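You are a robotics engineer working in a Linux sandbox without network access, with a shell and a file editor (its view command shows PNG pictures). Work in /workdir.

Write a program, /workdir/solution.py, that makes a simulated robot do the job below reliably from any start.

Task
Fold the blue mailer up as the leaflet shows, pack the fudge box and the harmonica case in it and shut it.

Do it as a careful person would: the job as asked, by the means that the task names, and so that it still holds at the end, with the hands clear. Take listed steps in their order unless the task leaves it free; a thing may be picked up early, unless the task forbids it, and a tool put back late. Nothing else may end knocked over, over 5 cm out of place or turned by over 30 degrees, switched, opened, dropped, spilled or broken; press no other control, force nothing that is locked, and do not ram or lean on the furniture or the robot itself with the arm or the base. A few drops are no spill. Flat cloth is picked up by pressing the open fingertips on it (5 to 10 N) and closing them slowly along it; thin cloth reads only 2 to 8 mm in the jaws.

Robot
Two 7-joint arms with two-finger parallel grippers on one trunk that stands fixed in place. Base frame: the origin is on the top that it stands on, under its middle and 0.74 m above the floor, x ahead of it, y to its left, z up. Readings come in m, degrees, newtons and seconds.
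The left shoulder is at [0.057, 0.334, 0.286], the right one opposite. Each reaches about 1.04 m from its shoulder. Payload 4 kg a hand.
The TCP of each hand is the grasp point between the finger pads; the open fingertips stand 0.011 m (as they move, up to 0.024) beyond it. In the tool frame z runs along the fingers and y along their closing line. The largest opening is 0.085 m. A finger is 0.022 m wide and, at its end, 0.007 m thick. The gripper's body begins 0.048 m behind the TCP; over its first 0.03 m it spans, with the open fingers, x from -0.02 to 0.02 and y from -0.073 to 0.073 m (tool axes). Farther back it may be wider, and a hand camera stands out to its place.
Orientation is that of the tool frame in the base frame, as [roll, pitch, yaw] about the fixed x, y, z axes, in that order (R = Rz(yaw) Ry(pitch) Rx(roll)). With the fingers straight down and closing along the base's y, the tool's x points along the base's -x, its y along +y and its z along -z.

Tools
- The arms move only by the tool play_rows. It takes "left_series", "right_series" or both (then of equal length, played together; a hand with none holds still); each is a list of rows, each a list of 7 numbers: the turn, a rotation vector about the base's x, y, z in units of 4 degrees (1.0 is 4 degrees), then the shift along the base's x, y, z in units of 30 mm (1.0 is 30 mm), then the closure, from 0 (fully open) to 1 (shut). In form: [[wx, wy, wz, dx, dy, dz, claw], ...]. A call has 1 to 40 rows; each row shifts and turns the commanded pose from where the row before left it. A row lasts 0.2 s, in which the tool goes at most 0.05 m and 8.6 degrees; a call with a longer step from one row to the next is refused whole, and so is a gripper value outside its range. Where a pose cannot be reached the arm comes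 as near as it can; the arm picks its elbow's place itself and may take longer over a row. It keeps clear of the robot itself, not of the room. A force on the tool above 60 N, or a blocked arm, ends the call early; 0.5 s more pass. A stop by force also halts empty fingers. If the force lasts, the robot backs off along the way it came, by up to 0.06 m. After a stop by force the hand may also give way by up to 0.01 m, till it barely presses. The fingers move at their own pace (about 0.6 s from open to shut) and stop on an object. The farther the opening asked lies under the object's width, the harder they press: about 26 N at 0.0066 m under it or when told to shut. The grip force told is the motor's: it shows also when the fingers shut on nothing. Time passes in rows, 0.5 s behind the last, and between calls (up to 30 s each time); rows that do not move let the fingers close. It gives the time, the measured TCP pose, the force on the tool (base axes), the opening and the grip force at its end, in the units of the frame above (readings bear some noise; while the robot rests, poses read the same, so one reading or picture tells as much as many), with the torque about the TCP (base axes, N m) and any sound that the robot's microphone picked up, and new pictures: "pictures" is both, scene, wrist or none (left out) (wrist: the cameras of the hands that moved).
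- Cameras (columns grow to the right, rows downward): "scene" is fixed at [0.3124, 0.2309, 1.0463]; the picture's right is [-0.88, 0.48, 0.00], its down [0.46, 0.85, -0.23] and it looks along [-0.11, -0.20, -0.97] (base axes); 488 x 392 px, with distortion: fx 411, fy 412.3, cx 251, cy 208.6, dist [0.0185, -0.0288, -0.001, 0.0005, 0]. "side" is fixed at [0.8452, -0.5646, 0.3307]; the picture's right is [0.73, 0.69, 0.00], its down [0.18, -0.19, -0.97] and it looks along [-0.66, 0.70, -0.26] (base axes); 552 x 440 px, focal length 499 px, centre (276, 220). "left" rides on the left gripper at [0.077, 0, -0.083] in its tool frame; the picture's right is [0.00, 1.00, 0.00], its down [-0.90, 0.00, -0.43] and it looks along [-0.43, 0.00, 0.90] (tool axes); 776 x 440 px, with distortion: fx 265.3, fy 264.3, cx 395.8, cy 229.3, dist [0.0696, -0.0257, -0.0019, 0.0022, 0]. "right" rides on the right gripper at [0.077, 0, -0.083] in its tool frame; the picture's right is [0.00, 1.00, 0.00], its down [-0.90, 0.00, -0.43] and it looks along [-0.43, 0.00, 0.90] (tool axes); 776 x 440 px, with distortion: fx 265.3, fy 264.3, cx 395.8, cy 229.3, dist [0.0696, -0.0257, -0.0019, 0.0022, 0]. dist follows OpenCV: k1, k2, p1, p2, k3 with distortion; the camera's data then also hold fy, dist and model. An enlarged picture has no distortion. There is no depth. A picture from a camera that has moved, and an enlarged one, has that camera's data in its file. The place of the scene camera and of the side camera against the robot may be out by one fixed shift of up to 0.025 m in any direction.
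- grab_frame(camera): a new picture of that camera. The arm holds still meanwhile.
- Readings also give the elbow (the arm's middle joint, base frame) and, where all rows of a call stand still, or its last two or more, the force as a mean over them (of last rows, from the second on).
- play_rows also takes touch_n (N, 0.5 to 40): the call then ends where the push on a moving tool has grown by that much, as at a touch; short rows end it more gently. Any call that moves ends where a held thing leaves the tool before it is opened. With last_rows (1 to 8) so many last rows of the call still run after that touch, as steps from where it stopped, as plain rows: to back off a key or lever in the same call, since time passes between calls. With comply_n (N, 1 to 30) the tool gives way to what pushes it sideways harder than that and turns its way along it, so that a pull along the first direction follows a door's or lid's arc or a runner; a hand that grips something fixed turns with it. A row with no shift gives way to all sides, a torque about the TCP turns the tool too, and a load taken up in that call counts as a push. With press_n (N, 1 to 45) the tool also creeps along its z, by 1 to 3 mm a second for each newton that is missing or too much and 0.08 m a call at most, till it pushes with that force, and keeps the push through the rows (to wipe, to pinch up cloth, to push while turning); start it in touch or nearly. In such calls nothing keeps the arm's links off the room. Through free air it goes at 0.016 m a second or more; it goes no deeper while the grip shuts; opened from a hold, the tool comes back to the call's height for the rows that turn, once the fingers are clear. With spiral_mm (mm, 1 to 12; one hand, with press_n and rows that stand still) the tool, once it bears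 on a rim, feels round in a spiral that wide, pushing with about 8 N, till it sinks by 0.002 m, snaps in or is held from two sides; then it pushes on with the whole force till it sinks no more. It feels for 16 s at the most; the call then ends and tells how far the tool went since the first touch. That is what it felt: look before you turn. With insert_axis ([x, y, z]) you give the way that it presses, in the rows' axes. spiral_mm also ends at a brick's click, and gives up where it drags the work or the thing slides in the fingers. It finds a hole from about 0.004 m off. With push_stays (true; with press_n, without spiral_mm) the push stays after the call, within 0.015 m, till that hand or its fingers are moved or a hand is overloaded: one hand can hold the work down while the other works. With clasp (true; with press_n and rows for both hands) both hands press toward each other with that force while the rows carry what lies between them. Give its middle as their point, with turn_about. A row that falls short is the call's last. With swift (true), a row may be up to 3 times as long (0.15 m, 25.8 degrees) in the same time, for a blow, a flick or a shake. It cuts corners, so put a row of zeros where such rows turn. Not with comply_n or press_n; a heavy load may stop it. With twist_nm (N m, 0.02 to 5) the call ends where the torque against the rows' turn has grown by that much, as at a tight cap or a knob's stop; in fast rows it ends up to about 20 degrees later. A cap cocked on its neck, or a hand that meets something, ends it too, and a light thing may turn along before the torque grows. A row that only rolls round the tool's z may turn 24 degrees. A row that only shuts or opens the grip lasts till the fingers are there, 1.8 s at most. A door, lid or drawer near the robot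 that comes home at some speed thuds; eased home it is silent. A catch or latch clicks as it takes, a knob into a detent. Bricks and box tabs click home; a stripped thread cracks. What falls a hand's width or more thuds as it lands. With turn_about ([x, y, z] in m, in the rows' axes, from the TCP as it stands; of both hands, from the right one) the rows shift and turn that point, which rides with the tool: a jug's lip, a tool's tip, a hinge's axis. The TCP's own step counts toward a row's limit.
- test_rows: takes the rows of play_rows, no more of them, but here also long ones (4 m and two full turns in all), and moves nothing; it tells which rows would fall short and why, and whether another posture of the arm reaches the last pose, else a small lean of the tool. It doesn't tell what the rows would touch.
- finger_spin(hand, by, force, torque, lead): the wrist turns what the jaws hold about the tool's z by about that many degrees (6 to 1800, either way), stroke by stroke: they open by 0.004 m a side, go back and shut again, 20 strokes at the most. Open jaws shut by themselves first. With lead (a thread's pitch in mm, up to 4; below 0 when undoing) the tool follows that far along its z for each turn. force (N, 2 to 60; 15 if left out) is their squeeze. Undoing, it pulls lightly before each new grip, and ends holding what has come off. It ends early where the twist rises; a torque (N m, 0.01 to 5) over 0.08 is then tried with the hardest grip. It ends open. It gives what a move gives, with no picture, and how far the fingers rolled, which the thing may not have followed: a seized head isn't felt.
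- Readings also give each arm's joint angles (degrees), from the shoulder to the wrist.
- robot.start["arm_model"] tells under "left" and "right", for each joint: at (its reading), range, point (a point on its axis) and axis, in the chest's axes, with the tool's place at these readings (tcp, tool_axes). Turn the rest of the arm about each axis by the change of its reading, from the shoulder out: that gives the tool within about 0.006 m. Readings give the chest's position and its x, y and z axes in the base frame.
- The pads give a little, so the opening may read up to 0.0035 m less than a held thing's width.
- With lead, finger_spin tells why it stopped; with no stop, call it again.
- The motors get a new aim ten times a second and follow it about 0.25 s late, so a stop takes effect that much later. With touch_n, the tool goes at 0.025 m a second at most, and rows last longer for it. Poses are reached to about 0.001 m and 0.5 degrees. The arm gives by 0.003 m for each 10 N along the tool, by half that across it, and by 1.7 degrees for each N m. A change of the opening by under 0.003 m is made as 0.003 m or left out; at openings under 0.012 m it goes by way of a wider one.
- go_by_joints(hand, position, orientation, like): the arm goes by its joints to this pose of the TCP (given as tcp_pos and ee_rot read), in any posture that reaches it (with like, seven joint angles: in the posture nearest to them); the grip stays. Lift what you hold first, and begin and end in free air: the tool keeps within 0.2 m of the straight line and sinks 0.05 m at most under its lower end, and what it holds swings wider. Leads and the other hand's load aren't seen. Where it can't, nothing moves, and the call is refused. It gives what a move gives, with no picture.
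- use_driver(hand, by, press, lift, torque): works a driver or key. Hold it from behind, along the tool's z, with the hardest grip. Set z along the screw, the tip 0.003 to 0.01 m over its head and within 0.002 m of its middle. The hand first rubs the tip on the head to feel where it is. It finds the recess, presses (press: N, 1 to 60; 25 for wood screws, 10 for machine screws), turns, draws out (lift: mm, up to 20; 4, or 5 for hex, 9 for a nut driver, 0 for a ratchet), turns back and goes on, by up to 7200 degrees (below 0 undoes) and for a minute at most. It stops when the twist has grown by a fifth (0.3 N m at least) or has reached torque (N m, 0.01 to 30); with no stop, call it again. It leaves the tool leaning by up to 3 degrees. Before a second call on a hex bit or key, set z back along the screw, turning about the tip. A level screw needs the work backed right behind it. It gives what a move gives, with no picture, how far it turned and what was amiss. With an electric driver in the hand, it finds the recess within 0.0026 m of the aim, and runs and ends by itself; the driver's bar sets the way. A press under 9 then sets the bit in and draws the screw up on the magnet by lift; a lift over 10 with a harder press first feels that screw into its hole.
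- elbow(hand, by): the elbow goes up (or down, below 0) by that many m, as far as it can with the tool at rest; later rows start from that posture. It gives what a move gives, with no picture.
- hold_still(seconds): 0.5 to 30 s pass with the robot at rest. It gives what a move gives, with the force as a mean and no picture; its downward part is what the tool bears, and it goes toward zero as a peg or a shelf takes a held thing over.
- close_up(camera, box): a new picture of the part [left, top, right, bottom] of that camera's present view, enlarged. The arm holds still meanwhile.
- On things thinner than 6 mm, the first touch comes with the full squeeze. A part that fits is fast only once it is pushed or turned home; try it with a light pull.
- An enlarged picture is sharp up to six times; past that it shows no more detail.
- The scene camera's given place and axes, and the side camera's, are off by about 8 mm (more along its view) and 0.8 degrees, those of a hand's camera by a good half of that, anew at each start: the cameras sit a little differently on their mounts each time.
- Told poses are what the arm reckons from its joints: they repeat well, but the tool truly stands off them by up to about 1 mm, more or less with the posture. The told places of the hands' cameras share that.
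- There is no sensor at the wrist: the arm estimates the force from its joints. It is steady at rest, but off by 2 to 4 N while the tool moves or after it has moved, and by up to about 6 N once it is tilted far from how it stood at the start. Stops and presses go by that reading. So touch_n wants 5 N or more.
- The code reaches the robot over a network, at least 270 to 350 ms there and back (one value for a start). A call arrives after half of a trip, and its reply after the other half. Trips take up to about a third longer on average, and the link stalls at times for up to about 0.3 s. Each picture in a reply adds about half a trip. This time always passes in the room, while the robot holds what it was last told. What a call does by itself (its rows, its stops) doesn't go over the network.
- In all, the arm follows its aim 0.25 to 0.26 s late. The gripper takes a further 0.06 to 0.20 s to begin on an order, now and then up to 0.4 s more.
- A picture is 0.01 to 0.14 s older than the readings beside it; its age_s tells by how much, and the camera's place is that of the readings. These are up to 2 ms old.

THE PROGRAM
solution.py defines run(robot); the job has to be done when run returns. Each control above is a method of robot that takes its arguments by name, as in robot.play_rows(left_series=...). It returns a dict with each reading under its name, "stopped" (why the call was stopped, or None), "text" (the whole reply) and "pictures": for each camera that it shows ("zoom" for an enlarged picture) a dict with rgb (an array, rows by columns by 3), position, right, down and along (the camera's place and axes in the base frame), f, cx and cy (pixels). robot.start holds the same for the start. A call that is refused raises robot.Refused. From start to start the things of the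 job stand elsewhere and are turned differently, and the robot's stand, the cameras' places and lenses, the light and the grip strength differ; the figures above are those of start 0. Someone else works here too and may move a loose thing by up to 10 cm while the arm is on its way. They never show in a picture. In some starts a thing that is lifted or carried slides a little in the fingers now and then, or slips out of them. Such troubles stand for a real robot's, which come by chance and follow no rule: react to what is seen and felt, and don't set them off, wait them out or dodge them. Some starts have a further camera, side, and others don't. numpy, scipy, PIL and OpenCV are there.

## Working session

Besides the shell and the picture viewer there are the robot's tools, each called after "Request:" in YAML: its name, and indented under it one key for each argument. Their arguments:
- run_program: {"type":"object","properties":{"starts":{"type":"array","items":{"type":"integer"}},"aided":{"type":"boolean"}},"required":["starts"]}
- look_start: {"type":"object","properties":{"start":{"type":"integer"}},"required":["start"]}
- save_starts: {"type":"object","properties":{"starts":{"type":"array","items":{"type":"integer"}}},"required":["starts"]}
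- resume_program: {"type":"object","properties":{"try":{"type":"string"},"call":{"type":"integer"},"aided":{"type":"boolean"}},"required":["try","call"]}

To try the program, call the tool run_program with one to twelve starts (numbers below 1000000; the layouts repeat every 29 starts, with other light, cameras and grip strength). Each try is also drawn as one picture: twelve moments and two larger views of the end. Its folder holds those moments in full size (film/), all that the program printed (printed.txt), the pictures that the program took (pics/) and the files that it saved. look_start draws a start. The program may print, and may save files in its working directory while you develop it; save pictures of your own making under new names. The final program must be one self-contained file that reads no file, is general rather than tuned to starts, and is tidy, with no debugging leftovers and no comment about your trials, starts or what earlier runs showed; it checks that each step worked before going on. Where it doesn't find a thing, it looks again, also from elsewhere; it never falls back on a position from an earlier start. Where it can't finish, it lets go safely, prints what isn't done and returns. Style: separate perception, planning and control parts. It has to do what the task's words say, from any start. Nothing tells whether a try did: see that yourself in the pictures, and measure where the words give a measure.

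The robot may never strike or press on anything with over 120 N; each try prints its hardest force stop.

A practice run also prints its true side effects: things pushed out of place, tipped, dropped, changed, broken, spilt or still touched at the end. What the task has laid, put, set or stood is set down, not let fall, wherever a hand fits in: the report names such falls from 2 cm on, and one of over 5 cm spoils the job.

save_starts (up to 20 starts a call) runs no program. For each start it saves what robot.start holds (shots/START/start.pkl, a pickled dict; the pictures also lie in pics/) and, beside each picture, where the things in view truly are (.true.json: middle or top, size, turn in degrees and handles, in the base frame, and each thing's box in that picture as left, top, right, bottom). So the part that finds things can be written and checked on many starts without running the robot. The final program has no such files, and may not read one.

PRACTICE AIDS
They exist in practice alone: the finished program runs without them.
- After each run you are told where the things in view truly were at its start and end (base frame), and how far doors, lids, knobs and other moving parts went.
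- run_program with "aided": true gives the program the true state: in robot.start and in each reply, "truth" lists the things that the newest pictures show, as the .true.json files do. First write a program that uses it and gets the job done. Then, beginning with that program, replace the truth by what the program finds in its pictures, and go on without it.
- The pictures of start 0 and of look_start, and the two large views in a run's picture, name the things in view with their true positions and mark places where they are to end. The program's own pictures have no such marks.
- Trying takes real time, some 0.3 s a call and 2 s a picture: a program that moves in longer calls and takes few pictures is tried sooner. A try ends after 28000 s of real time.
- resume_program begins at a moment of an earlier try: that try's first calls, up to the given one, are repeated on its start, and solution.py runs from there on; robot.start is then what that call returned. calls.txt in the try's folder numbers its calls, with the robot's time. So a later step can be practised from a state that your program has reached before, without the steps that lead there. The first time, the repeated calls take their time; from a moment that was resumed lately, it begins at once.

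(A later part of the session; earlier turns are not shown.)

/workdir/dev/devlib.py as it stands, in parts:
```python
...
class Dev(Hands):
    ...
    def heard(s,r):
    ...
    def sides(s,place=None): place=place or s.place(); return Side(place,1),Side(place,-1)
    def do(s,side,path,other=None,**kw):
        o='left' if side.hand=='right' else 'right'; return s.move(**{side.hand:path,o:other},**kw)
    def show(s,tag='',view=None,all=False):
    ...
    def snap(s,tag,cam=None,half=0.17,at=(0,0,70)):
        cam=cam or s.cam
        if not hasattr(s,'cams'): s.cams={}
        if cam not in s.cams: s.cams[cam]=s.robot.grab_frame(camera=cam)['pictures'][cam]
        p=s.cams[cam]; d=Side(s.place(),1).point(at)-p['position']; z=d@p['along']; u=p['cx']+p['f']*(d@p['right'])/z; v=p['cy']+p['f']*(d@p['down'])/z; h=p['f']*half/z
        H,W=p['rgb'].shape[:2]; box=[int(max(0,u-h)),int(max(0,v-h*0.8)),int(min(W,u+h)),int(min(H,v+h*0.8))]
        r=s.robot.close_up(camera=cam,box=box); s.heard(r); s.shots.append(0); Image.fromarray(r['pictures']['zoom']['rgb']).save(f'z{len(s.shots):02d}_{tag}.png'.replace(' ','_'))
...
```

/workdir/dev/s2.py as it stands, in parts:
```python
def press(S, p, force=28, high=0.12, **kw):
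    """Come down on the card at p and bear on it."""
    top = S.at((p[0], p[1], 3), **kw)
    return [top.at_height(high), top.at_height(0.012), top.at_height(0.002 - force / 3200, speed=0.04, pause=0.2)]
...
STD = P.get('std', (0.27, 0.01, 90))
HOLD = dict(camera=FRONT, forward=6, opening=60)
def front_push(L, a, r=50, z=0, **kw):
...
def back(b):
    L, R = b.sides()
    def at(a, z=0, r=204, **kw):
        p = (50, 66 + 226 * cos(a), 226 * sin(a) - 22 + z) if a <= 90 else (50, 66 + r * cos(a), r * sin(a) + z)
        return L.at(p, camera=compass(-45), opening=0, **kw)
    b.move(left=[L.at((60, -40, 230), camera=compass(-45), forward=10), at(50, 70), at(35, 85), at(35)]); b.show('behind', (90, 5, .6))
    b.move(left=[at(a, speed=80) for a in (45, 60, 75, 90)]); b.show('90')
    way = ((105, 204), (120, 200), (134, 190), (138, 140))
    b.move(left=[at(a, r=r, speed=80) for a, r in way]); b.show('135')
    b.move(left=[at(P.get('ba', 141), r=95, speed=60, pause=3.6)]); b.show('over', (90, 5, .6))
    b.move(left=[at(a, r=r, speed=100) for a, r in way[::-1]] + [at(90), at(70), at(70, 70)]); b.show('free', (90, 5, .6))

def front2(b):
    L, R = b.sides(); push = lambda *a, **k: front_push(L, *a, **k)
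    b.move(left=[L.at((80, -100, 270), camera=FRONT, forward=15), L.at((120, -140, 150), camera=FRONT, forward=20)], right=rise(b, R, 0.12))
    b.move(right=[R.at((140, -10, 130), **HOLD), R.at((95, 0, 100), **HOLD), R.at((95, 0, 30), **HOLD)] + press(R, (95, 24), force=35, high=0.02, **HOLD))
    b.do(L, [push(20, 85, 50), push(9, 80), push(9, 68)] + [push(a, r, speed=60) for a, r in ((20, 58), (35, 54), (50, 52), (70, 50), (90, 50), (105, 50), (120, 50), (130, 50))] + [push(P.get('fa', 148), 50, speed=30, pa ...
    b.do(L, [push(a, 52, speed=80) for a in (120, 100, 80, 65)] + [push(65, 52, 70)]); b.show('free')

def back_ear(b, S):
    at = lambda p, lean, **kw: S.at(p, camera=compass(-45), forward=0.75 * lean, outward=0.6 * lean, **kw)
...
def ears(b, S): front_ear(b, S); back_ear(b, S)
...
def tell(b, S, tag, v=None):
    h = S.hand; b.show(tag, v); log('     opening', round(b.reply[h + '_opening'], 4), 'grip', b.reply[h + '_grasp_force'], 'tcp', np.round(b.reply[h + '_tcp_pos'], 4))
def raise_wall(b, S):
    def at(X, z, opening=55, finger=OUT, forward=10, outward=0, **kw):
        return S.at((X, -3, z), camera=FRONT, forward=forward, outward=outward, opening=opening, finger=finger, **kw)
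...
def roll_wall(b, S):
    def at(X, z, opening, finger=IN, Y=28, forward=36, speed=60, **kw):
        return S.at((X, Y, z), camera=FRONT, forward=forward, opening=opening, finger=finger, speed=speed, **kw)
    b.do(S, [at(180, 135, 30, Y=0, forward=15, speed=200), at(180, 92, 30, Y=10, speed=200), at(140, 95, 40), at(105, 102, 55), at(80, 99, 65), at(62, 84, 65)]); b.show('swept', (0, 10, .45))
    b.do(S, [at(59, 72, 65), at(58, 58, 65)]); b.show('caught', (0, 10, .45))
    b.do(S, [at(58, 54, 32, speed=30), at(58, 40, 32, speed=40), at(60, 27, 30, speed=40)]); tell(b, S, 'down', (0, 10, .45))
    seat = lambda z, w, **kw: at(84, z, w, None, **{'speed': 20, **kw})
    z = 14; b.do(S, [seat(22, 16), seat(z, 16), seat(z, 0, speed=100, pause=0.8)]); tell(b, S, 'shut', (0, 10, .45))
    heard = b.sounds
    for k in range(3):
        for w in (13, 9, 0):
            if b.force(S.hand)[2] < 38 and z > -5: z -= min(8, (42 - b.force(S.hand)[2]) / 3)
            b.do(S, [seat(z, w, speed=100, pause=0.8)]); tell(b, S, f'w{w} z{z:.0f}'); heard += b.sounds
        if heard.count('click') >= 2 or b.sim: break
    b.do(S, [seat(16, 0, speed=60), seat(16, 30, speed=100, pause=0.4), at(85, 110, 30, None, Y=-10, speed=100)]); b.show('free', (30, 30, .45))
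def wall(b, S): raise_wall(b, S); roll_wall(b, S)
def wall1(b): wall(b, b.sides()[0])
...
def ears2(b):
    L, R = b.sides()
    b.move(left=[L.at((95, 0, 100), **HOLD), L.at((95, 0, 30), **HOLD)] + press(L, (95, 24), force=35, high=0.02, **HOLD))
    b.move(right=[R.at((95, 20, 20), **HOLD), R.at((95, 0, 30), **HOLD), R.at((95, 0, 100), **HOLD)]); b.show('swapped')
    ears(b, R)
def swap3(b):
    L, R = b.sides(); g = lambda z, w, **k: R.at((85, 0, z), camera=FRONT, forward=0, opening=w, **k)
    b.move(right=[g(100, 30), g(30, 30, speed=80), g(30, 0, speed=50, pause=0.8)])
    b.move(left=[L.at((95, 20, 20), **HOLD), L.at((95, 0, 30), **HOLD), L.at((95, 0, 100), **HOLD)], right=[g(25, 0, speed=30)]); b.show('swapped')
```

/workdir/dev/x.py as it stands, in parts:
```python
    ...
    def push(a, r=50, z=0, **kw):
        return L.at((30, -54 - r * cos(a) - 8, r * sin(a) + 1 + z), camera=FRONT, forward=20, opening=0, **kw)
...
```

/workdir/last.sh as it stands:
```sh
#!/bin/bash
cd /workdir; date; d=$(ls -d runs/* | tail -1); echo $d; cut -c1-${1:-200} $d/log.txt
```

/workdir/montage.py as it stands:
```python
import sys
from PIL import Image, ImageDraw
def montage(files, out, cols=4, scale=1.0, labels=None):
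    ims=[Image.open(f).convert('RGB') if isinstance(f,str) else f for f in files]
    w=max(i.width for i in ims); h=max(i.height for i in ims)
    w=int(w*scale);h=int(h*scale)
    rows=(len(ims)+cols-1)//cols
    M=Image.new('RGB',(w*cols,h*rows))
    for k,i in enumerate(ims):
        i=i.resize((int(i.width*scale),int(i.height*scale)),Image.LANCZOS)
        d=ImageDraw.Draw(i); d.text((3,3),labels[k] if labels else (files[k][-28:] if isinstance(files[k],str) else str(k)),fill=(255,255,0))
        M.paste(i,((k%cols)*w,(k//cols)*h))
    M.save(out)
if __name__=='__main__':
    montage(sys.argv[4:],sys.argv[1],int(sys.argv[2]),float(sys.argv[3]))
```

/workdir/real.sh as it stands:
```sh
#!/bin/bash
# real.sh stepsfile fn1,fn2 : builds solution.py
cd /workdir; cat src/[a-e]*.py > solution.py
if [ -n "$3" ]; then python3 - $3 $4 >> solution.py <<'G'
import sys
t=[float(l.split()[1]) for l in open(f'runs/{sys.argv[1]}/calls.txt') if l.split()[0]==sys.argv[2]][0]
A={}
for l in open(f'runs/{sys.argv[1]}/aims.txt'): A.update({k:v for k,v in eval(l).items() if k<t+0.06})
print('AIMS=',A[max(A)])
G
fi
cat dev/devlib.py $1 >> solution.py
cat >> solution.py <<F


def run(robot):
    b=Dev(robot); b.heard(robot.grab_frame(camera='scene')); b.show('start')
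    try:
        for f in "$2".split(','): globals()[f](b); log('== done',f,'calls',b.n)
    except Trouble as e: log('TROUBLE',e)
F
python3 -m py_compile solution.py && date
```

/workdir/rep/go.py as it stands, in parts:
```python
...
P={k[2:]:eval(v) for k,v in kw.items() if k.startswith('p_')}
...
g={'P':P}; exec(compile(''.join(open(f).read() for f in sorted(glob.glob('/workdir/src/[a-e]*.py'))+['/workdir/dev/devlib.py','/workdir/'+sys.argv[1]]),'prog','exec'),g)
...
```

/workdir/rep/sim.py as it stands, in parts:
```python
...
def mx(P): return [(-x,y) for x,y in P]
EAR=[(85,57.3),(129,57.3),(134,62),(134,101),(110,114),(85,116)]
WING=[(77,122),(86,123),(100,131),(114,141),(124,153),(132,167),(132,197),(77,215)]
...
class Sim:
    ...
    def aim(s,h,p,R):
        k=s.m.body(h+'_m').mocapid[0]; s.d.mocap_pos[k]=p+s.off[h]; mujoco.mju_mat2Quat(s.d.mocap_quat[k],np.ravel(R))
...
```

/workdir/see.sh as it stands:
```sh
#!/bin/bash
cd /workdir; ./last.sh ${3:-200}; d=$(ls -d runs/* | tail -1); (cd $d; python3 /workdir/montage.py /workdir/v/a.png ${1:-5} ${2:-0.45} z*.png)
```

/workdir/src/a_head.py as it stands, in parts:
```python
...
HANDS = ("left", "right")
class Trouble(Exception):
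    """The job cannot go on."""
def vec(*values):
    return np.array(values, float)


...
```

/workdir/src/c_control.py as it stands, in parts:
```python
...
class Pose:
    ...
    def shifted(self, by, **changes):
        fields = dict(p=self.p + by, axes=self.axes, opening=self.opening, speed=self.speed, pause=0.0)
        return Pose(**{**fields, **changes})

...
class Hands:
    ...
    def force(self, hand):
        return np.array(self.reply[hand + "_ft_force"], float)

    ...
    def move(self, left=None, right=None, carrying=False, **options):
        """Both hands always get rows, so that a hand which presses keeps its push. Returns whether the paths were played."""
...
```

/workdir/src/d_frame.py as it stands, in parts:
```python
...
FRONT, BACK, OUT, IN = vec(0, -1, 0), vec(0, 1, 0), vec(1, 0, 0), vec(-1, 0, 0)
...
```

```bash
cd /workdir; python3 - <<'E'
s=open('rep/sim.py').read()
s=s.replace("EAR=[(85,57.3),(129,57.3),(134,62),(134,101),(110,114),(85,116)]","EAR=[(85,57.3),(134,57.3),(134,112),(85,112)]")
open('rep/sim.py','w').write(s)
s=open('dev/s2.py').read()
s=s.replace("way = ((105, 204), (120, 200), (134, 190), (138, 140))","way = ((105, 204), (120, 200), (134, 190), (140, 140))")
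s=s.replace("b.move(left=[at(P.get('ba', 141), r=95, speed=60, pause=3.6)])","b.move(left=[at(148, r=105, speed=60), at(P.get('ba', 157), r=100, speed=40, pause=3.6)])")
s=s.replace("[push(P.get('fa', 148), 50, speed=30, pause=3.6)]","[push(145, 50, speed=40), push(P.get('fa', 163), 48, speed=30, pause=3.6)]")
s=s.replace("for a in (120, 100, 80, 65)] + [push(65, 52, 70)]); b.show('free')\n\ndef back_ear","for a in (140, 120, 100, 80, 70)] + [push(70, 52, 70)]); b.show('free')\n\ndef back_ear")
s=s.replace("HOLD = dict(","STAY = dict(camera=FRONT, forward=15, opening=60)\nHOLD = dict(")
s=s.replace("b.move(left=[L.at((95, 0, 100), **HOLD), L.at((95, 0, 30), **HOLD)] + press(L, (95, 24), force=35, high=0.02, **HOLD))","b.move(left=press(L, (100, 12), force=35, high=0.1, **STAY))")
s=s.replace("    ears(b, R)\n","    ears(b, R)\ndef tap(b):\n    S = b.sides()[1]; at = lambda Y, z, **k: S.at((86, Y, z), camera=FRONT, forward=25, **k)\n    b.do(S, [at(25, 95), at(25, 63, speed=50, pause=0.2), at(25, 85), at(-28, 85), at(-28, 63, speed=50, pause=0.2), at(-28, 100)]); b.show('tapped', (30, 30, .45))\n")
s=s.replace("b.move(left=[L.at((95, 20, 20), **HOLD), L.at((95, 0, 30), **HOLD), L.at((95, 0, 100), **HOLD)], right=[g(25, 0, speed=30)])","b.move(left=[L.at((100, 12, 100), **STAY)], right=[g(25, 0, speed=30)])")
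s=s.replace("g = lambda z, w, **k: R.at((85, 0, z), camera=FRONT, forward=0, opening=w, **k)","g = lambda z, w, **k: R.at((85, 10, z), camera=FRONT, forward=15, opening=w, **k)")
s=s.replace("""        if heard.count('click') >= 2 or b.sim: break
""","""        if heard.count('click') >= 2 or b.sim: break
    else: raise Trouble('no click')
""")
open('dev/s2.py','w').write(s)
E
python3 rep/go.py dev/s2.py fn=park,front,swing save=k1 cols=6 >/dev/null; python3 rep/go.py dev/s2.py fn=back,front2,ears1,ears2,tap load=k1 save=k4 cols=6 2>&1 | cut -c1-220
```

```text
behind t=66 M=268,10,2/90/0  l[0,0,0] r[0,0,32]
       r:pad+>LIW=27 r:pad->LIW=24 | ! left wrist-pole=25 | 
90 t=69 M=269,10,2/90/0 BW=84 lid=8 tuck=2 l[-1,0,0] r[0,0,34]
       r:pad+>LIW=25 r:pad->LIW=24 l:pad+>tuck=1 | !  | 
135 t=73 M=269,10,2/90/0 BW=134 lid=13 l[0,0,2] r[0,0,28]
       l:pad+>tuck=2 r:pad+>LIW=24 r:pad->LIW=24 l:pad+>lid=3 | !  | 
over t=79 M=271,10,2/89/0 BW=138 FW=16 LBE=-2 lid=53 RBE=-3 tuck=0 l[6,-1,13] r[0,0,26]
       l:pad+>lid=7 r:pad+>LIW=23 r:pad->LIW=21 l:pad->lid=19 | !  | 
free t=84 M=271,10,2/89/0 BW=78 FW=22 lid=31 l[0,0,0] r[-1,0,43]
       l:pad->lid=14 r:pad+>LIW=24 r:pad->LIW=24 l:pad+>lid=3 l:pad+>tuck=1 | !  | 
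over t=100 M=263,8,1/91/0 BW=27 FW=148 LBE=-1 LFE=-13 LWT=2 lid=95 RFE=-14 RIW=-2 ROW=2 RWT=-2 l[-2,0,30] r[-1,-2,34]
       r:pad+>LIW=20 r:pad->LIW=22 r:plug>LLW=9 r:pad+>LOW=31 r:pad->base=21 r:wrist>tuck=1 l:pad+>FW=18 l:pad->FW=13 r:plug>lid=4 | !  | 
free t=103 M=263,8,2/91/0 FW=142 LFE=-10 RFE=-11 RLW=-1 l[0,0,0] r[0,-5,35]
       r:pad->base=8 l:pad+>FW=18 l:pad->FW=8 r:plug>lid=7 r:plug>LLW=4 r:pad+>LOW=31 r:link->FW=18 | !  | 
45 t=111 M=260,7,2/93/0 LFE=-9 LIW=2 RFE=0 RIW=0 ROW=-0 RWT=0 l[15,6,25] r[-2,-7,34]
       r:link->FW=18 r:plug>lid=6 r:plug>LLW=7 r:pad+>LOW=18 l:pad+>RFE=37 | !  | 
   q [[-21, 64, -68, 123, 55, 46, 53], [32, 39, -22, 128, 27, 20, -76]]
over t=117 M=252,3,2/95/0 BW=30 FW=140 LIW=-0 LWT=0 RBE=-1 RFE=-2 l[17,14,22] r[-4,-12,36]
       r:link->FW=19 l:pad+>RFE=42 r:plug>lid=14 r:plug>LLW=9 r:pad+>LOW=28 r:heel->FW=10 l:pad+>FW=31 | ! left j4=0 left UNREACH=-2 | 
free t=121 M=247,7,2/96/0 FW=139 LFE=-7 l[0,0,0] r[-7,-6,36]
       l:pad+>FW=31 r:link->FW=19 r:heel->FW=19 r:plug>lid=13 r:plug>LLW=9 r:pad+>LOW=23 l:pad+>RFE=28 | ! left j4=0 | 
behind t=127 M=248,7,2/96/0 LIW=2 LWT=2 l[0,0,0] r[-6,7,31]
       r:link->FW=23 r:heel->FW=16 r:plug>lid=5 r:plug>LLW=4 r:pad+>LOW=12 | ! left j4=2 | 
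over t=134 M=254,5,2/94/0 BW=28 FW=141 RFE=-9 tuck=-17 l[1,4,8] r[-5,-8,34]
       r:link->FW=26 r:heel->FW=13 r:plug>LLW=7 r:pad+>LOW=26 r:plug>lid=11 l:pad+>RFE=7 l:pad+>FW=23 r:palm>tuck=2 l:plug>tuck=8 l:heel+>FW=11 | !  | 
free t=137 M=258,7,2/92/0 tuck=-3 l[0,0,0] r[-2,-5,35]
       l:heel+>FW=7 l:pad+>FW=10 r:link->FW=19 r:plug>lid=10 l:plug>tuck=4 r:plug>LLW=7 r:pad+>LOW=21 | !  | 
swapped t=142 M=262,7,2/94/0 BW=53 FW=145 LFE=-9 lid=56 RFE=-11 RIW=2 l[-6,-1,33] r[0,0,0]
       r:link->FW=19 r:plug>LLW=12 r:pad+>LOW=36 l:pad+>FW=26 l:heel+>FW=35 r:plug>lid=14 l:pad->ROW=11 | !  | 
45 t=149 M=256,9,2/91/0 BW=55 LFE=0 l[-13,3,39] r[11,-8,9]
       l:heel+>FW=32 l:pad->ROW=11 r:pad->LFE=44 l:pad+>FW=26 | !  | 
   q [[50, 39, 14, 127, -36, 32, -6], [-19, 66, -71, 120, 56, 51, 53]]
   STOP force
stopped t=151 M=253,10,2/89/0 BW=60 FW=144 lid=52 RFE=-11 tuck=-2 l[-13,5,34] r[8,-9,11]
       l:heel+>FW=38 l:pad+>FW=22 r:pad->LFE=50 l:pad->ROW=11 l:plug>RLW=0 | ! FORCE STOP=0 | 
Traceback (most recent call last):
  File "/workdir/rep/go.py", line 18, in <module>
    for f in fn.split(','): g[f](b)
                            ~~~~^^^
  File "prog", line 367, in ears2
  File "prog", line 324, in ears
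  File "prog", line 322, in front_ear
  File "prog", line 218, in do
  File "prog", line 142, in move
  File "prog", line 213, in heard
Trouble: force stop
```

```bash
cd /workdir; python3 - <<'E'
s=open('dev/s2.py').read()
s=s.replace("way = ((105, 204), (120, 200), (134, 190), (140, 140))","way = ((105, 204), (120, 200), (132, 190), (133, 120), (132, 60))")
s=s.replace("b.move(left=[at(148, r=105, speed=60), at(P.get('ba', 157), r=100, speed=40, pause=3.6)])","b.move(left=[at(144, r=58, speed=40), at(P.get('ba', 156), r=56, speed=30, pause=3.6)])")
open('dev/s2.py','w').write(s)
E
python3 rep/go.py dev/s2.py fn=back,front2,ears1,ears2,tap load=k1 save=k4 cols=6 2>&1 | cut -c1-220
```

```text
behind t=66 M=268,10,2/90/0  l[0,0,0] r[0,0,32]
       r:pad+>LIW=27 r:pad->LIW=24 | ! left wrist-pole=25 | 
90 t=69 M=269,10,2/90/0 BW=84 lid=8 tuck=2 l[-1,0,0] r[0,0,34]
       r:pad+>LIW=25 r:pad->LIW=24 l:pad+>tuck=1 | !  | 
135 t=74 M=269,10,2/90/0 BW=132 lid=2 l[-2,-1,4] r[0,0,32]
       l:pad+>tuck=3 r:pad+>LIW=24 r:pad->LIW=24 l:pad+>lid=7 l:pad+>BW=4 | !  | 
over t=80 M=280,10,2/88/0 BW=142 FW=28 LBE=-8 RBE=-8 RIW=2 RLW=2 RWT=2 tuck=-1 l[-4,2,23] r[0,1,33]
       l:pad+>BW=25 r:pad+>LIW=23 r:pad->LIW=24 | !  | 
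free t=85 M=286,9,2/87/0 BW=75 LBE=-2 lid=1 RBE=-2 l[0,0,0] r[0,0,34]
       l:pad+>BW=20 r:pad+>LIW=23 r:pad->LIW=21 l:pad+>lid=4 l:pad+>tuck=1 | !  | 
over t=101 M=281,8,2/88/0 FW=150 LFE=-12 RFE=-13 RIW=0 RWT=-0 l[2,-1,28] r[-1,0,31]
       r:pad+>LIW=16 r:pad->LIW=17 r:pad->base=28 r:pad+>LOW=25 l:pad+>FW=16 l:pad->FW=13 | !  | 
free t=104 M=281,8,2/88/0 FW=88 LFE=-2 RFE=-2 l[0,0,0] r[-1,0,34]
       r:pad->base=19 l:pad+>FW=16 l:pad->FW=10 r:pad+>LOW=18 | !  | 
45 t=112 M=281,8,2/88/0 BW=73 RFE=44 l[2,2,2] r[0,0,34]
       r:pad->base=19 r:pad+>LOW=16 l:pad+>RFE=3 | !  | 
   q [[-22, 66, -70, 117, 54, 53, 59], [30, 40, -22, 127, 26, 21, -76]]
over t=118 M=282,8,2/88/0 FW=76 RFE=148 l[-2,1,2] r[0,-1,34]
       r:pad->base=19 l:pad+>RFE=3 r:pad+>LOW=16 l:pad->RFE=3 | ! left j4=2 | 
free t=122 M=282,8,2/88/0 RFE=85 l[0,0,0] r[0,0,34]
       r:pad->base=20 l:pad+>RFE=1 l:pad->RFE=2 r:pad+>LOW=16 | ! left j4=2 | 
behind t=128 M=282,8,2/88/0 BW=71 RBE=-5 l[-3,10,9] r[0,0,35]
       r:pad->base=21 r:pad+>LOW=17 l:heel+>RBE=16 l:pad+>RBE=6 | !  | 
over t=135 M=282,8,2/88/0 BW=77 FW=87 RBE=153 RFE=81 l[2,1,2] r[0,0,32]
       r:pad->base=20 l:heel+>RBE=10 l:pad+>RBE=9 r:pad+>LOW=18 r:plug>LLW=1 l:knuckle+>RFE=3 l:pad->RBE=4 | !  | 
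free t=138 M=282,8,2/88/0 BW=69 FW=85 RBE=88 RFE=68 l[0,0,0] r[0,0,32]
       r:pad->base=23 l:pad->RBE=2 r:pad+>LOW=17 l:pad+>RBE=2 l:link+>RFE=0 | !  | 
swapped t=143 M=281,8,2/88/0  l[2,0,33] r[0,0,0]
       r:pad->base=20 r:pad+>LOW=16 l:pad+>base=17 l:pad->ROW=17 | !  | 
45 t=150 M=281,8,2/88/0 LFE=43 l[1,0,33] r[1,-2,1]
       l:pad+>base=17 l:pad->ROW=17 r:pad->LFE=3 | !  | 
   q [[16, 45, -30, 120, 21, 33, -57], [-20, 66, -70, 119, 56, 49, 52]]
over t=157 M=281,8,2/88/0 FW=76 LFE=148 l[0,0,32] r[-2,-1,2]
       l:pad+>base=17 r:pad->LFE=3 l:pad->ROW=17 r:pad+>LFE=3 | !  | 
free t=160 M=281,8,2/88/0 FW=78 LFE=86 l[0,0,32] r[0,0,0]
       l:pad+>base=17 r:pad+>LFE=2 r:pad->LFE=1 l:pad->ROW=17 | !  | 
behind t=167 M=280,9,2/88/0 LBE=-0 l[0,3,32] r[-1,-14,1]
       l:pad+>base=17 l:pad->ROW=18 r:heel->LBE=10 r:pad->LBE=5 | !  | 
over t=174 M=280,9,2/88/0 BW=76 FW=87 LBE=150 LFE=81 LLW=-2 l[0,1,32] r[1,-1,2]
       l:pad+>base=18 r:heel->LBE=10 r:pad->LBE=8 l:pad->ROW=16 r:heel->LFE=3 r:knuckle->LFE=4 r:pad+>LBE=5 | !  | 
free t=177 M=280,9,2/88/0 BW=68 FW=84 LBE=86 LFE=69 l[0,1,33] r[0,0,0]
       l:pad+>base=17 r:pad+>LBE=2 l:pad->ROW=17 r:pad->LBE=2 r:link->LFE=0 r:heel->LFE=1 | !  | 
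tapped t=181 M=280,9,2/88/0  l[0,1,33] r[0,0,0]
       l:pad+>base=19 l:pad->ROW=17 r:pad+>LBE=23 r:pad+>LFE=5 | !  | 
wall 24s
```

```bash
cd /workdir; grep -n -E "^(6[89]|7[0-2]) " runs/039_start12/calls.txt; cat >> dev/s2.py <<'E'
def reseat(b):
    L, R = b.sides()
    b.move(left=[L.at((95, 20, 12), **HOLD)] + press(L, (100, 12), force=35, high=0.012, **STAY)); b.show('reseat')
E
sed -i "s/P.get('ba', 156)/P.get('ba', 147)/; s/at(144, r=58, speed=40)/at(140, r=58, speed=40)/; s/\[push(145, 50, speed=40), push(P.get('fa', 163), 48,/[push(P.get('fa', 149), 50,/" dev/s2.py; grep "t=19[5-9]" runs/039_start12/log.txt;  ./real.sh dev/s2.py reseat,tap,wall2,swap3,wall1 039_start12 70
```

```text
68:68 194.8 s play_rows
69:69 195.1 s close_up
70:70 198.1 s play_rows
71:71 198.4 s grab_frame
72:72 202.7 s play_rows
over t=195 M=273,9,2/90/0 BW=77 LBE=152 l[3,0,30] r[0,1,0]
free t=198 M=273,9,2/90/0 BW=72 LBE=87 l[3,0,30] r[1,1,-2]
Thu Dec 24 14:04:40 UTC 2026
```

Request:
resume_program:
  try: "039_start12"
  call: 70
  aided: true

```text
start 12: the program ran to its end; ended at 269 s after 47 calls; force stops 0; side effects: gift box is still touched; gift box right side is still touched; gift box left side is still touched; gift box left roll is still touched; gift box left inner is still touched; picture: runs/040_start12/film.png
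truly, at the start (base frame, m): blue mailer middle [0.217, -0.021, 0.002], turned 88.0 degrees; fudge box middle [0.185, -0.355, 0.011], turned 39.0 degrees; blue mailer inside top [0.213, -0.021, 0.003], turned 88.0 degrees; harmonica case middle [0.286, 0.326, 0.011], turned 147.0 degrees; blue mailer left front ear middle [0.299, -0.132, 0.002], turned to -0.0 degrees (shut 90.0, open 0.0); blue mailer right front ear middle [0.305, 0.085, 0.002], turned to -0.0 degrees (shut 90.0, open 0.0); blue mailer left inner wall middle [0.212, -0.213, 0.002], turned to 0.0 degrees (shut 90.0, open 0.0); blue mailer left wall top middle [0.213, -0.178, 0.002], turned to 0.0 degrees (shut 90.0, open 0.0); blue mailer right inner wall middle [0.223, 0.171, 0.002], turned to 0.0 degrees (shut 90.0, open 0.0); blue mailer right wall top middle [0.222, 0.136, 0.002], turned to 0.0 degrees (shut 90.0, open 0.0); blue mailer right outer wall middle [0.221, 0.1, 0.002], turned to -0.0 degrees (shut 90.0, open 0.0); blue mailer front wall middle [0.303, -0.024, 0.002], turned to 0.0 degrees (shut 90.0, open 0.0); blue mailer left outer wall middle [0.214, -0.142, 0.002], turned to -0.0 degrees (shut 90.0, open 0.0); blue mailer right back ear middle [0.135, 0.09, 0.002], turned to 0.0 degrees (shut 90.0, open 0.0); blue mailer left back ear middle [0.129, -0.127, 0.002], turned to 0.0 degrees (shut 90.0, open 0.0)
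truly, at the end (base frame, m): blue mailer middle [0.274, 0.009, 0.002], turned 90.0 degrees; fudge box middle [0.185, -0.355, 0.011], turned 39.0 degrees; blue mailer inside top [0.27, 0.009, 0.003], turned 90.0 degrees; harmonica case middle [0.286, 0.326, 0.011], turned 147.0 degrees; blue mailer left inner wall middle [0.274, -0.066, 0.04], turned to 114.2 degrees (shut 90.0, open 0.0); blue mailer left outer wall middle [0.274, -0.08, 0.034], turned to 89.6 degrees (shut 90.0, open 0.0); blue mailer right outer wall middle [0.273, 0.13, 0.001], turned to -0.1 degrees (shut 90.0, open 0.0); blue mailer left wall top middle [0.274, -0.077, 0.069], turned to 51.0 degrees (shut 90.0, open 0.0); blue mailer right back ear middle [0.236, 0.095, 0.037], turned to 85.9 degrees (shut 90.0, open 0.0); blue mailer right front ear middle [0.311, 0.094, 0.037], turned to 89.2 degrees (shut 90.0, open 0.0); blue mailer left front ear middle [0.312, -0.076, 0.037], turned to 89.4 degrees (shut 90.0, open 0.0); blue mailer right wall top middle [0.273, 0.166, 0.001], turned to 0.6 degrees (shut 90.0, open 0.0); blue mailer back wall middle [0.213, 0.009, 0.033], turned to 77.3 degrees (shut 90.0, open 0.0); blue mailer right inner wall middle [0.273, 0.201, 0.002], turned to -0.0 degrees (shut 90.0, open 0.0); blue mailer left lid wing middle [0.194, -0.092, 0.116], turned to 0.0 degrees (shut 90.0, open 0.0); blue mailer front wall middle [0.335, 0.009, 0.033], turned to 77.2 degrees (shut 90.0, open 0.0)
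truly, parts that move: blue mailer left front ear turns from 90 (shut) to 0 (open) degrees: -0 at the start, -18.8 to 148.6 on the way, 89.4 at the end; blue mailer right front ear turns from 90 (shut) to 0 (open) degrees: -0 at the start, -18.8 to 154.4 on the way, 89.2 at the end; blue mailer left inner wall turns from 90 (shut) to 0 (open) degrees: 0 at the start, 0 to 121.6 on the way, 114.2 at the end; blue mailer left wall top turns from 90 (shut) to 0 (open) degrees: 0 at the start, -3.3 to 51.2 on the way, 51 at the end; blue mailer right inner wall turns from 90 (shut) to 0 (open) degrees: 0 at the start, 0 to 0 on the way, -0 at the end; blue mailer right wall top turns from 90 (shut) to 0 (open) degrees: 0 at the start, 0 to 0.6 on the way, 0.6 at the end; blue mailer right outer wall turns from 90 (shut) to 0 (open) degrees: -0 at the start, -0.1 to 1.6 on the way, -0.1 at the end; blue mailer front wall turns from 90 (shut) to 0 (open) degrees: 0 at the start, -6.1 to 143.4 on the way, 77.2 at the end
```

```bash
cd /workdir; ./see.sh 5 0.5
```

```text
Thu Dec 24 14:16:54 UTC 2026
runs/040_start12
aims restored
start t=198 M=273,9,2/90/0 BW=72 LBE=87 LFE=85 RBE=86 RFE=89 l[3,0,30] r[1,1,-2]
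   STOP stopped in row 3 (left hand): the held thing left the tool; the commanded pose is now the 
reseat t=202 M=273,9,2/90/0 FW=71 l[-2,1,30] r[0,1,-2]
== done reseat calls 6
tapped t=207 M=273,9,2/90/0  l[-2,0,30] r[1,4,-2]
== done tap calls 8
65 t=214 M=273,10,2/90/0 LIW=59 LWT=5 l[-2,0,30] r[-1,-6,9]
let go t=216 M=273,10,2/90/0 LIW=27 LWT=0 l[-2,0,30] r[1,2,0]
90 t=220 M=273,10,2/90/0 LIW=67 LOW=9 LWT=12 l[-2,0,30] r[0,0,-1]
pinched t=223 M=273,10,2/90/0 LIW=70 LWT=10 l[-2,0,30] r[-1,6,0]
raised t=229 M=273,10,4/90/2 LBE=88 LFE=88 LIW=5 LOW=87 LWT=-3 ROW=2 l[-2,0,30] r[1,-1,-3]
free t=233 M=273,9,2/90/0 LFE=85 LIW=27 LWT=1 ROW=-0 l[-2,1,30] r[0,1,-2]
swept t=237 M=273,9,2/90/0 LBE=104 LFE=103 LIW=63 LOW=94 LWT=12 l[-2,1,29] r[1,1,2]
caught t=239 M=273,9,2/90/0 LBE=89 LFE=89 LIW=115 LOW=90 LWT=10 l[-2,1,30] r[0,4,2]
down t=243 M=273,9,2/90/0 LIW=120 LWT=28 l[-2,1,29] r[0,4,22]
     opening 0.0327 grip 11.5 tcp [ 0.2599 -0.0646  0.0544]
shut t=247 M=273,9,2/90/0 LIW=116 LWT=44 l[-2,1,29] r[-1,12,34]
     opening 0.0252 grip 29.0 tcp [ 0.2602 -0.0685  0.0466]
w13 z11 t=250 M=273,9,2/90/0 LWT=49 l[-2,1,29] r[-1,9,36]
     opening 0.0213 grip 29.6 tcp [ 0.2605 -0.0706  0.045 ]
w9 z9 t=252 M=273,9,2/90/0 BW=74 LWT=51 l[-2,1,29] r[0,8,36]
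     opening 0.0204 grip 27.0 tcp [ 0.2606 -0.0709  0.043 ]
w0 z7 t=254 M=273,9,2/90/0 LIW=113 LWT=44 l[-2,1,29] r[-3,12,36]
     opening 0.0303 grip 34.8 tcp [ 0.2601 -0.0672  0.0406]
w13 z5 t=257 M=273,9,2/90/0  l[-2,1,30] r[-2,13,37]
     opening 0.0297 grip 35.4 tcp [ 0.2601 -0.0675  0.0403]
w9 z3 t=259 M=273,9,2/90/0 BW=75 LWT=46 l[-2,1,29] r[-1,11,44]
     opening 0.0288 grip 32.7 tcp [ 0.2602 -0.0677  0.0399]
w0 z3 t=261 M=273,9,2/90/0  l[-2,1,29] r[-5,10,40]
     opening 0.0279 grip 29.6 tcp [ 0.2603 -0.0681  0.0395]
w13 z3 t=264 M=274,9,2/90/0 LWT=48 l[-2,1,28] r[-4,11,35]
     opening 0.0264 grip 32.0 tcp [ 0.2607 -0.0688  0.0392]
w9 z1 t=266 M=274,9,2/90/0  l[-2,1,28] r[-6,9,40]
     opening 0.0252 grip 28.7 tcp [ 0.2609 -0.0693  0.0385]
w0 z1 t=268 M=274,9,2/90/0 BW=77 LWT=51 l[-2,0,28] r[-4,8,38]
     opening 0.024 grip 30.7 tcp [ 0.2615 -0.0699  0.0374]
TROUBLE no click
```

```bash
cd /workdir; cat >> dev/s2.py <<'E'
def tapx(b):
    S = b.sides()[1]; at = lambda Y, z, **k: S.at((86, Y, z), camera=FRONT, forward=25, **k)
    for Y in (38, -25):
        b.do(S, [at(Y, 95), at(Y, 72, speed=50)])
        for z in (66, 61, 56):
            b.do(S, [at(Y, z, speed=30, pause=0.2)]); b.show(f'Y{Y} z{z}', all=True)
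        b.snap(f'Y{Y}', half=0.09, at=(-85, 0, 60))
        b.do(S, [at(Y, 95, speed=50)]); b.show('up', all=True)
E
./real.sh dev/s2.py reseat,tapx 039_start12 70
```

```text
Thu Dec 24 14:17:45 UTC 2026
```

Request:
resume_program:
  try: "039_start12"
  call: 70
  aided: true

```text
start 12: the program ran to its end; ended at 222 s after 26 calls; force stops 0; side effects: gift box is still touched; gift box right side is still touched; picture: runs/041_start12/film.png
truly, at the start (base frame, m): blue mailer middle [0.217, -0.021, 0.002], turned 88.0 degrees; fudge box middle [0.185, -0.355, 0.011], turned 39.0 degrees; blue mailer inside top [0.213, -0.021, 0.003], turned 88.0 degrees; harmonica case middle [0.286, 0.326, 0.011], turned 147.0 degrees; blue mailer left front ear middle [0.299, -0.132, 0.002], turned to -0.0 degrees (shut 90.0, open 0.0); blue mailer right front ear middle [0.305, 0.085, 0.002], turned to -0.0 degrees (shut 90.0, open 0.0); blue mailer left inner wall middle [0.212, -0.213, 0.002], turned to 0.0 degrees (shut 90.0, open 0.0); blue mailer left wall top middle [0.213, -0.178, 0.002], turned to 0.0 degrees (shut 90.0, open 0.0); blue mailer right inner wall middle [0.223, 0.171, 0.002], turned to 0.0 degrees (shut 90.0, open 0.0); blue mailer right wall top middle [0.222, 0.136, 0.002], turned to 0.0 degrees (shut 90.0, open 0.0); blue mailer right outer wall middle [0.221, 0.1, 0.002], turned to -0.0 degrees (shut 90.0, open 0.0); blue mailer front wall middle [0.303, -0.024, 0.002], turned to 0.0 degrees (shut 90.0, open 0.0); blue mailer left outer wall middle [0.214, -0.142, 0.002], turned to -0.0 degrees (shut 90.0, open 0.0); blue mailer right back ear middle [0.135, 0.09, 0.002], turned to 0.0 degrees (shut 90.0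, open 0.0); blue mailer left back ear middle [0.129, -0.127, 0.002], turned to 0.0 degrees (shut 90.0, open 0.0)
truly, at the end (base frame, m): blue mailer middle [0.273, 0.009, 0.002], turned 90.0 degrees; fudge box middle [0.185, -0.355, 0.011], turned 39.0 degrees; blue mailer inside top [0.269, 0.009, 0.003], turned 90.0 degrees; harmonica case middle [0.286, 0.326, 0.011], turned 147.0 degrees; blue mailer right outer wall middle [0.273, 0.13, 0.001], turned to -0.0 degrees (shut 90.0, open 0.0); blue mailer right back ear middle [0.232, 0.096, 0.038], turned to 85.9 degrees (shut 90.0, open 0.0); blue mailer right front ear middle [0.313, 0.095, 0.038], turned to 89.3 degrees (shut 90.0, open 0.0); blue mailer right wall top middle [0.273, 0.166, 0.001], turned to 0.5 degrees (shut 90.0, open 0.0); blue mailer left front ear middle [0.314, -0.078, 0.038], turned to 84.5 degrees (shut 90.0, open 0.0); blue mailer right inner wall middle [0.273, 0.201, 0.002], turned to -0.0 degrees (shut 90.0, open 0.0); blue mailer left back ear middle [0.233, -0.077, 0.038], turned to 85.7 degrees (shut 90.0, open 0.0); blue mailer back wall middle [0.209, 0.009, 0.033], turned to 72.4 degrees (shut 90.0, open 0.0); blue mailer front wall middle [0.336, 0.01, 0.032], turned to 72.9 degrees (shut 90.0, open 0.0); blue mailer right lid wing middle [0.182, 0.11, 0.113], turned to 0.1 degrees (shut 90.0, open 0.0); blue mailer left outer wall middle [0.273, -0.112, 0.002], turned to 0.0 degrees (shut 90.0, open 0.0); blue mailer left lid wing middle [0.183, -0.092, 0.113], turned to 0.0 degrees (shut 90.0, open 0.0)
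truly, parts that move: blue mailer left front ear turns from 90 (shut) to 0 (open) degrees: -0 at the start, -0 to 87.3 on the way, 84.5 at the end; blue mailer right front ear turns from 90 (shut) to 0 (open) degrees: -0 at the start, -0 to 89.3 on the way, 89.3 at the end; blue mailer left inner wall turns from 90 (shut) to 0 (open) degrees: 0 at the start, 0 to 0 on the way, 0 at the end; blue mailer left wall top turns from 90 (shut) to 0 (open) degrees: 0 at the start, 0 to 0.4 on the way, 0.4 at the end; blue mailer right inner wall turns from 90 (shut) to 0 (open) degrees: 0 at the start, 0 to 0 on the way, -0 at the end; blue mailer right wall top turns from 90 (shut) to 0 (open) degrees: 0 at the start, 0 to 0.5 on the way, 0.5 at the end; blue mailer right outer wall turns from 90 (shut) to 0 (open) degrees: -0 at the start, -0.1 to -0 on the way, -0 at the end; blue mailer front wall turns from 90 (shut) to 0 (open) degrees: 0 at the start, 0 to 77 on the way, 72.9 at the end
```

```bash
cd /workdir; ./see.sh 2 0.8
```

```text
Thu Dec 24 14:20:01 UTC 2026
runs/041_start12
aims restored
start t=198 M=273,9,2/90/0 BW=72 LBE=87 LFE=85 RBE=86 RFE=89 l[3,0,30] r[1,1,-2]
   STOP stopped in row 3 (left hand): the held thing left the tool; the commanded pose is now the 
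reseat t=202 M=273,9,2/90/0 FW=71 l[-2,1,30] r[0,1,-2]
== done reseat calls 6
Y38 z66 t=206 M=273,9,2/90/0 BW=73 LBE=87 LFE=85 RBE=86 RFE=89 l[-2,0,30] r[0,3,2]
Y38 z61 t=208 M=273,9,2/90/0 BW=76 LBE=87 LFE=85 RBE=86 RFE=89 l[-2,0,30] r[4,2,10]
Y38 z56 t=209 M=273,9,2/90/0 BW=80 LBE=89 LFE=85 RBE=86 RFE=89 l[-2,0,29] r[8,1,17]
up t=212 M=273,9,2/90/0 BW=72 FW=71 LBE=86 LFE=85 RBE=86 RFE=89 l[-2,0,30] r[1,2,-1]
Y-25 z66 t=216 M=273,9,2/90/0 BW=72 FW=72 LBE=86 LFE=86 RBE=86 RFE=89 l[-2,0,30] r[-2,1,6]
Y-25 z61 t=217 M=273,9,2/90/0 BW=72 FW=73 LBE=86 LFE=86 RBE=86 RFE=89 l[-2,0,29] r[-5,2,16]
Y-25 z56 t=219 M=273,9,2/90/0 BW=72 FW=77 LBE=86 LFE=87 RBE=86 RFE=89 l[-2,0,30] r[-9,0,26]
up t=222 M=273,9,2/90/0 BW=72 FW=73 LBE=86 LFE=84 RBE=86 RFE=89 l[-2,0,30] r[1,2,-2]
== done tapx calls 26
```

View /workdir/v/a.png

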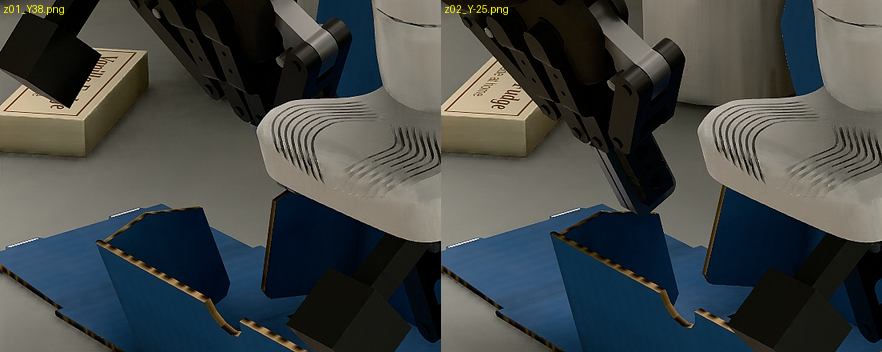

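```bash
cd /workdir; cat >> dev/s2.py <<'E'
def hold_ears(b, S):
    g = lambda Y, z, w, X=85.5, **k: S.at((X, Y, z), camera=FRONT, forward=22, opening=w, **k)
    b.do(S, [g(20, 110, 50, 90), g(20, 28, 50, 90), g(20, 28, 0, speed=100, pause=0.6), g(13, 12, 0, speed=40)]); b.show('back ear')
    b.do(S, [g(13, 12, 30, speed=100, pause=0.2), g(-12, 28, 30), g(-12, 28, 0, speed=100, pause=0.6), g(-4, 12, 0, speed=40)]); b.show('front ear')
    b.do(S, [g(-4, 12, 30, speed=100, pause=0.2), g(6, 22, 30)]); b.show('open')
    b.do(S, [g(6, 22, 0, speed=100, pause=0.6), g(6, -3, 0, speed=40)]); tell(b, S, 'both', (0, 10, .45))
def walls(b):
    L, R = b.sides()
    hold_ears(b, R)
    b.move(left=[L.at((100, 12, 100), **STAY)]); b.show('swapped')
    raise_wall(b, L); roll_wall(b, L)
    b.move(right=[b.aim['right'].shifted(vec(0, 0, 0.011))]); b.move(right=[b.aim['right'].shifted(0, opening=0.03, pause=0.4), b.aim['right'].shifted(vec(0, 0, 0.1), opening=0.03)]); b.show('swapped')
    raise_wall(b, R); roll_wall(b, R)
def release(b):
    for h in HANDS: b.move(**{h: [b.aim[h].shifted(vec(0, 0, 0.009))]})
    b.move(**{h: [b.aim[h].shifted(0, opening=0.03, pause=0.4), b.aim[h].shifted(vec(0.02, 0, 0.1), opening=0.03)] for h in HANDS}); b.show('released', (30, 30, .45), all=True)
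E
python3 - <<'E'
s=open('/workdir/dev/s2.py').read()
a=s.index("    b.do(S, [seat(16, 0, speed=60)"); b=s.index("def wall(b, S)")
s=s[:a]+"    b.do(S, [seat(z + 3, 0)]); b.show('holding', (30, 30, .45))\n"+s[b:]
s=s.replace("""            b.do(S, [seat(z, w, speed=100, pause=0.8)]); tell(b, S, f'w{w} z{z:.0f}'); heard += b.sounds
""","""            if w == 0 or heard.count('click') < 2: b.do(S, [seat(z, w, speed=100, pause=0.8)]); tell(b, S, f'w{w} z{z:.0f}'); heard += b.sounds
""").replace("if b.force(S.hand)[2] < 38 and z > -5:","if b.force(S.hand)[2] < 38 and z > -5 and heard.count('click') < 2:")
open('/workdir/dev/s2.py','w').write(s)
E
python3 rep/go.py dev/s2.py fn=back,front2,ears1,ears2 load=k1 save=k4 >/dev/null; python3 rep/go.py dev/s2.py fn=walls,release load=k4 save=k5 cols=6 2>&1 | grep -v "^     opening" | cut -c1-200 | head -14;  ./real.sh dev/s2.py reseat,walls,release 039_start12 70
```

```text
back ear t=180 M=273,10,1/89/0 BW=80 LBE=90 LFE=67 l[0,1,34] r[-1,0,12]
       l:pad+>base=18 l:pad->ROW=17 r:pad+>LBE=28 r:pad->LBE=27 r:link+>LFE=0 r:heel+>LBE=7 r:heel->LBE=5 | !  | 
front ear t=183 M=274,10,2/89/0 FW=64 LBE=85 LFE=54 lid=1 l[0,1,33] r[3,0,4]
       l:pad+>base=18 r:heel+>LBE=7 r:pad+>LBE=19 r:heel->LBE=5 r:pad->LBE=20 l:pad->ROW=17 r:link+>LFE=1 r:heel+>LFE=2 | !  | 
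open t=185 M=274,10,2/89/0 FW=65 LBE=77 LFE=68 l[0,1,33] r[0,0,0]
       l:pad+>base=17 r:heel+>LFE=1 r:pad+>LBE=4 l:pad->ROW=16 r:link+>LFE=1 | !  | 
both t=187 M=273,10,2/89/0 BW=92 LBE=89 LFE=63 l[0,1,36] r[8,0,38]
       l:pad+>base=21 l:pad->ROW=17 r:pad+>LBE=30 r:pad->LBE=28 r:heel+>LFE=6 | !  | 
swapped t=189 M=272,10,2/89/0  l[0,0,0] r[6,-2,37]
       l:pad+>base=19 r:heel+>LFE=1 r:pad+>LBE=28 r:pad->LBE=28 l:pad->ROW=17 | !  | 
65 t=195 M=270,10,2/88/0 lid=-2 RIW=54 RWT=10 l[0,4,3] r[0,-1,33]
       r:heel+>LFE=1 r:pad+>LBE=27 r:pad->LBE=31 l:pad->table=19 l:pad->RIW=15 | !  | 
let go t=197 M=269,10,2/88/0 RIW=26 RWT=1 l[0,0,0] r[-2,1,33]
       r:heel+>LFE=1 r:pad+>LBE=27 r:pad->LBE=32 l:pad->RIW=4 | !  | 
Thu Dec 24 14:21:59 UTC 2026
```

Request:
resume_program:
  try: "039_start12"
  call: 70
  aided: true

```text
start 12: the program ran to its end; ended at 284 s after 56 calls; force stops 0; side effects: gift box is still touched; gift box left front ear is still touched; gift box left back ear is still touched; gift box right side is still touched; gift box right roll is still touched; gift box right inner is still touched; picture: runs/042_start12/film.png
truly, at the start (base frame, m): blue mailer middle [0.217, -0.021, 0.002], turned 88.0 degrees; fudge box middle [0.185, -0.355, 0.011], turned 39.0 degrees; blue mailer inside top [0.213, -0.021, 0.003], turned 88.0 degrees; harmonica case middle [0.286, 0.326, 0.011], turned 147.0 degrees; blue mailer left front ear middle [0.299, -0.132, 0.002], turned to -0.0 degrees (shut 90.0, open 0.0); blue mailer right front ear middle [0.305, 0.085, 0.002], turned to -0.0 degrees (shut 90.0, open 0.0); blue mailer left inner wall middle [0.212, -0.213, 0.002], turned to 0.0 degrees (shut 90.0, open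 0.0); blue mailer left wall top middle [0.213, -0.178, 0.002], turned to 0.0 degrees (shut 90.0, open 0.0); blue mailer right inner wall middle [0.223, 0.171, 0.002], turned to 0.0 degrees (shut 90.0, open 0.0); blue mailer right wall top middle [0.222, 0.136, 0.002], turned to 0.0 degrees (shut 90.0, open 0.0); blue mailer right outer wall middle [0.221, 0.1, 0.002], turned to -0.0 degrees (shut 90.0, open 0.0); blue mailer front wall middle [0.303, -0.024, 0.002], turned to 0.0 degrees (shut 90.0, open 0.0); blue mailer left outer wall middle [0.214, -0.142, 0.002], turned to -0.0 degrees (shut 90.0, open 0.0); blue mailer right back ear middle [0.135, 0.09, 0.002], turned to 0.0 degrees (shut 90.0, open 0.0); blue mailer left back ear middle [0.129, -0.127, 0.002], turned to 0.0 degrees (shut 90.0, open 0.0)
truly, at the end (base frame, m): blue mailer middle [0.273, 0.007, 0.002], turned 90.0 degrees; fudge box middle [0.185, -0.355, 0.011], turned 39.0 degrees; blue mailer inside top [0.269, 0.007, 0.003], turned 90.0 degrees; harmonica case middle [0.286, 0.326, 0.011], turned 147.0 degrees; blue mailer right outer wall middle [0.273, 0.095, 0.034], turned to 89.9 degrees (shut 90.0, open 0.0); blue mailer right inner wall middle [0.273, 0.089, 0.036], turned to 105.0 degrees (shut 90.0, open 0.0); blue mailer right back ear middle [0.243, 0.092, 0.032], turned to 89.5 degrees (shut 90.0, open 0.0); blue mailer left front ear middle [0.303, -0.077, 0.032], turned to 91.7 degrees (shut 90.0, open 0.0); blue mailer left back ear middle [0.244, -0.078, 0.032], turned to 91.7 degrees (shut 90.0, open 0.0); blue mailer right wall top middle [0.273, 0.092, 0.067], turned to 75.2 degrees (shut 90.0, open 0.0); blue mailer right front ear middle [0.302, 0.092, 0.032], turned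 to 89.5 degrees (shut 90.0, open 0.0); blue mailer left outer wall middle [0.274, -0.114, 0.002], turned to 0.3 degrees (shut 90.0, open 0.0); blue mailer left wall top middle [0.274, -0.15, 0.002], turned to 0.4 degrees (shut 90.0, open 0.0); blue mailer back wall middle [0.22, 0.006, 0.034], turned to 91.2 degrees (shut 90.0, open 0.0); blue mailer front wall middle [0.327, 0.007, 0.034], turned to 91.2 degrees (shut 90.0, open 0.0); blue mailer right lid wing middle [0.217, 0.107, 0.119], turned to 1.9 degrees (shut 90.0, open 0.0)
truly, parts that move: blue mailer left front ear turns from 90 (shut) to 0 (open) degrees: -0 at the start, -0 to 93.6 on the way, 91.7 at the end; blue mailer right front ear turns from 90 (shut) to 0 (open) degrees: -0 at the start, -0 to 89.9 on the way, 89.5 at the end; blue mailer left inner wall turns from 90 (shut) to 0 (open) degrees: 0 at the start, 0 to 0.5 on the way, 0.4 at the end; blue mailer left wall top turns from 90 (shut) to 0 (open) degrees: 0 at the start, 0 to 0.4 on the way, 0.4 at the end; blue mailer right inner wall turns from 90 (shut) to 0 (open) degrees: 0 at the start, 0 to 136.6 on the way, 105 at the end; blue mailer right wall top turns from 90 (shut) to 0 (open) degrees: 0 at the start, -3.5 to 75.2 on the way, 75.2 at the end; blue mailer right outer wall turns from 90 (shut) to 0 (open) degrees: -0 at the start, -0.1 to 90.5 on the way, 89.9 at the end; blue mailer front wall turns from 90 (shut) to 0 (open) degrees: 0 at the start, 0 to 92.6 on the way, 91.2 at the end
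```

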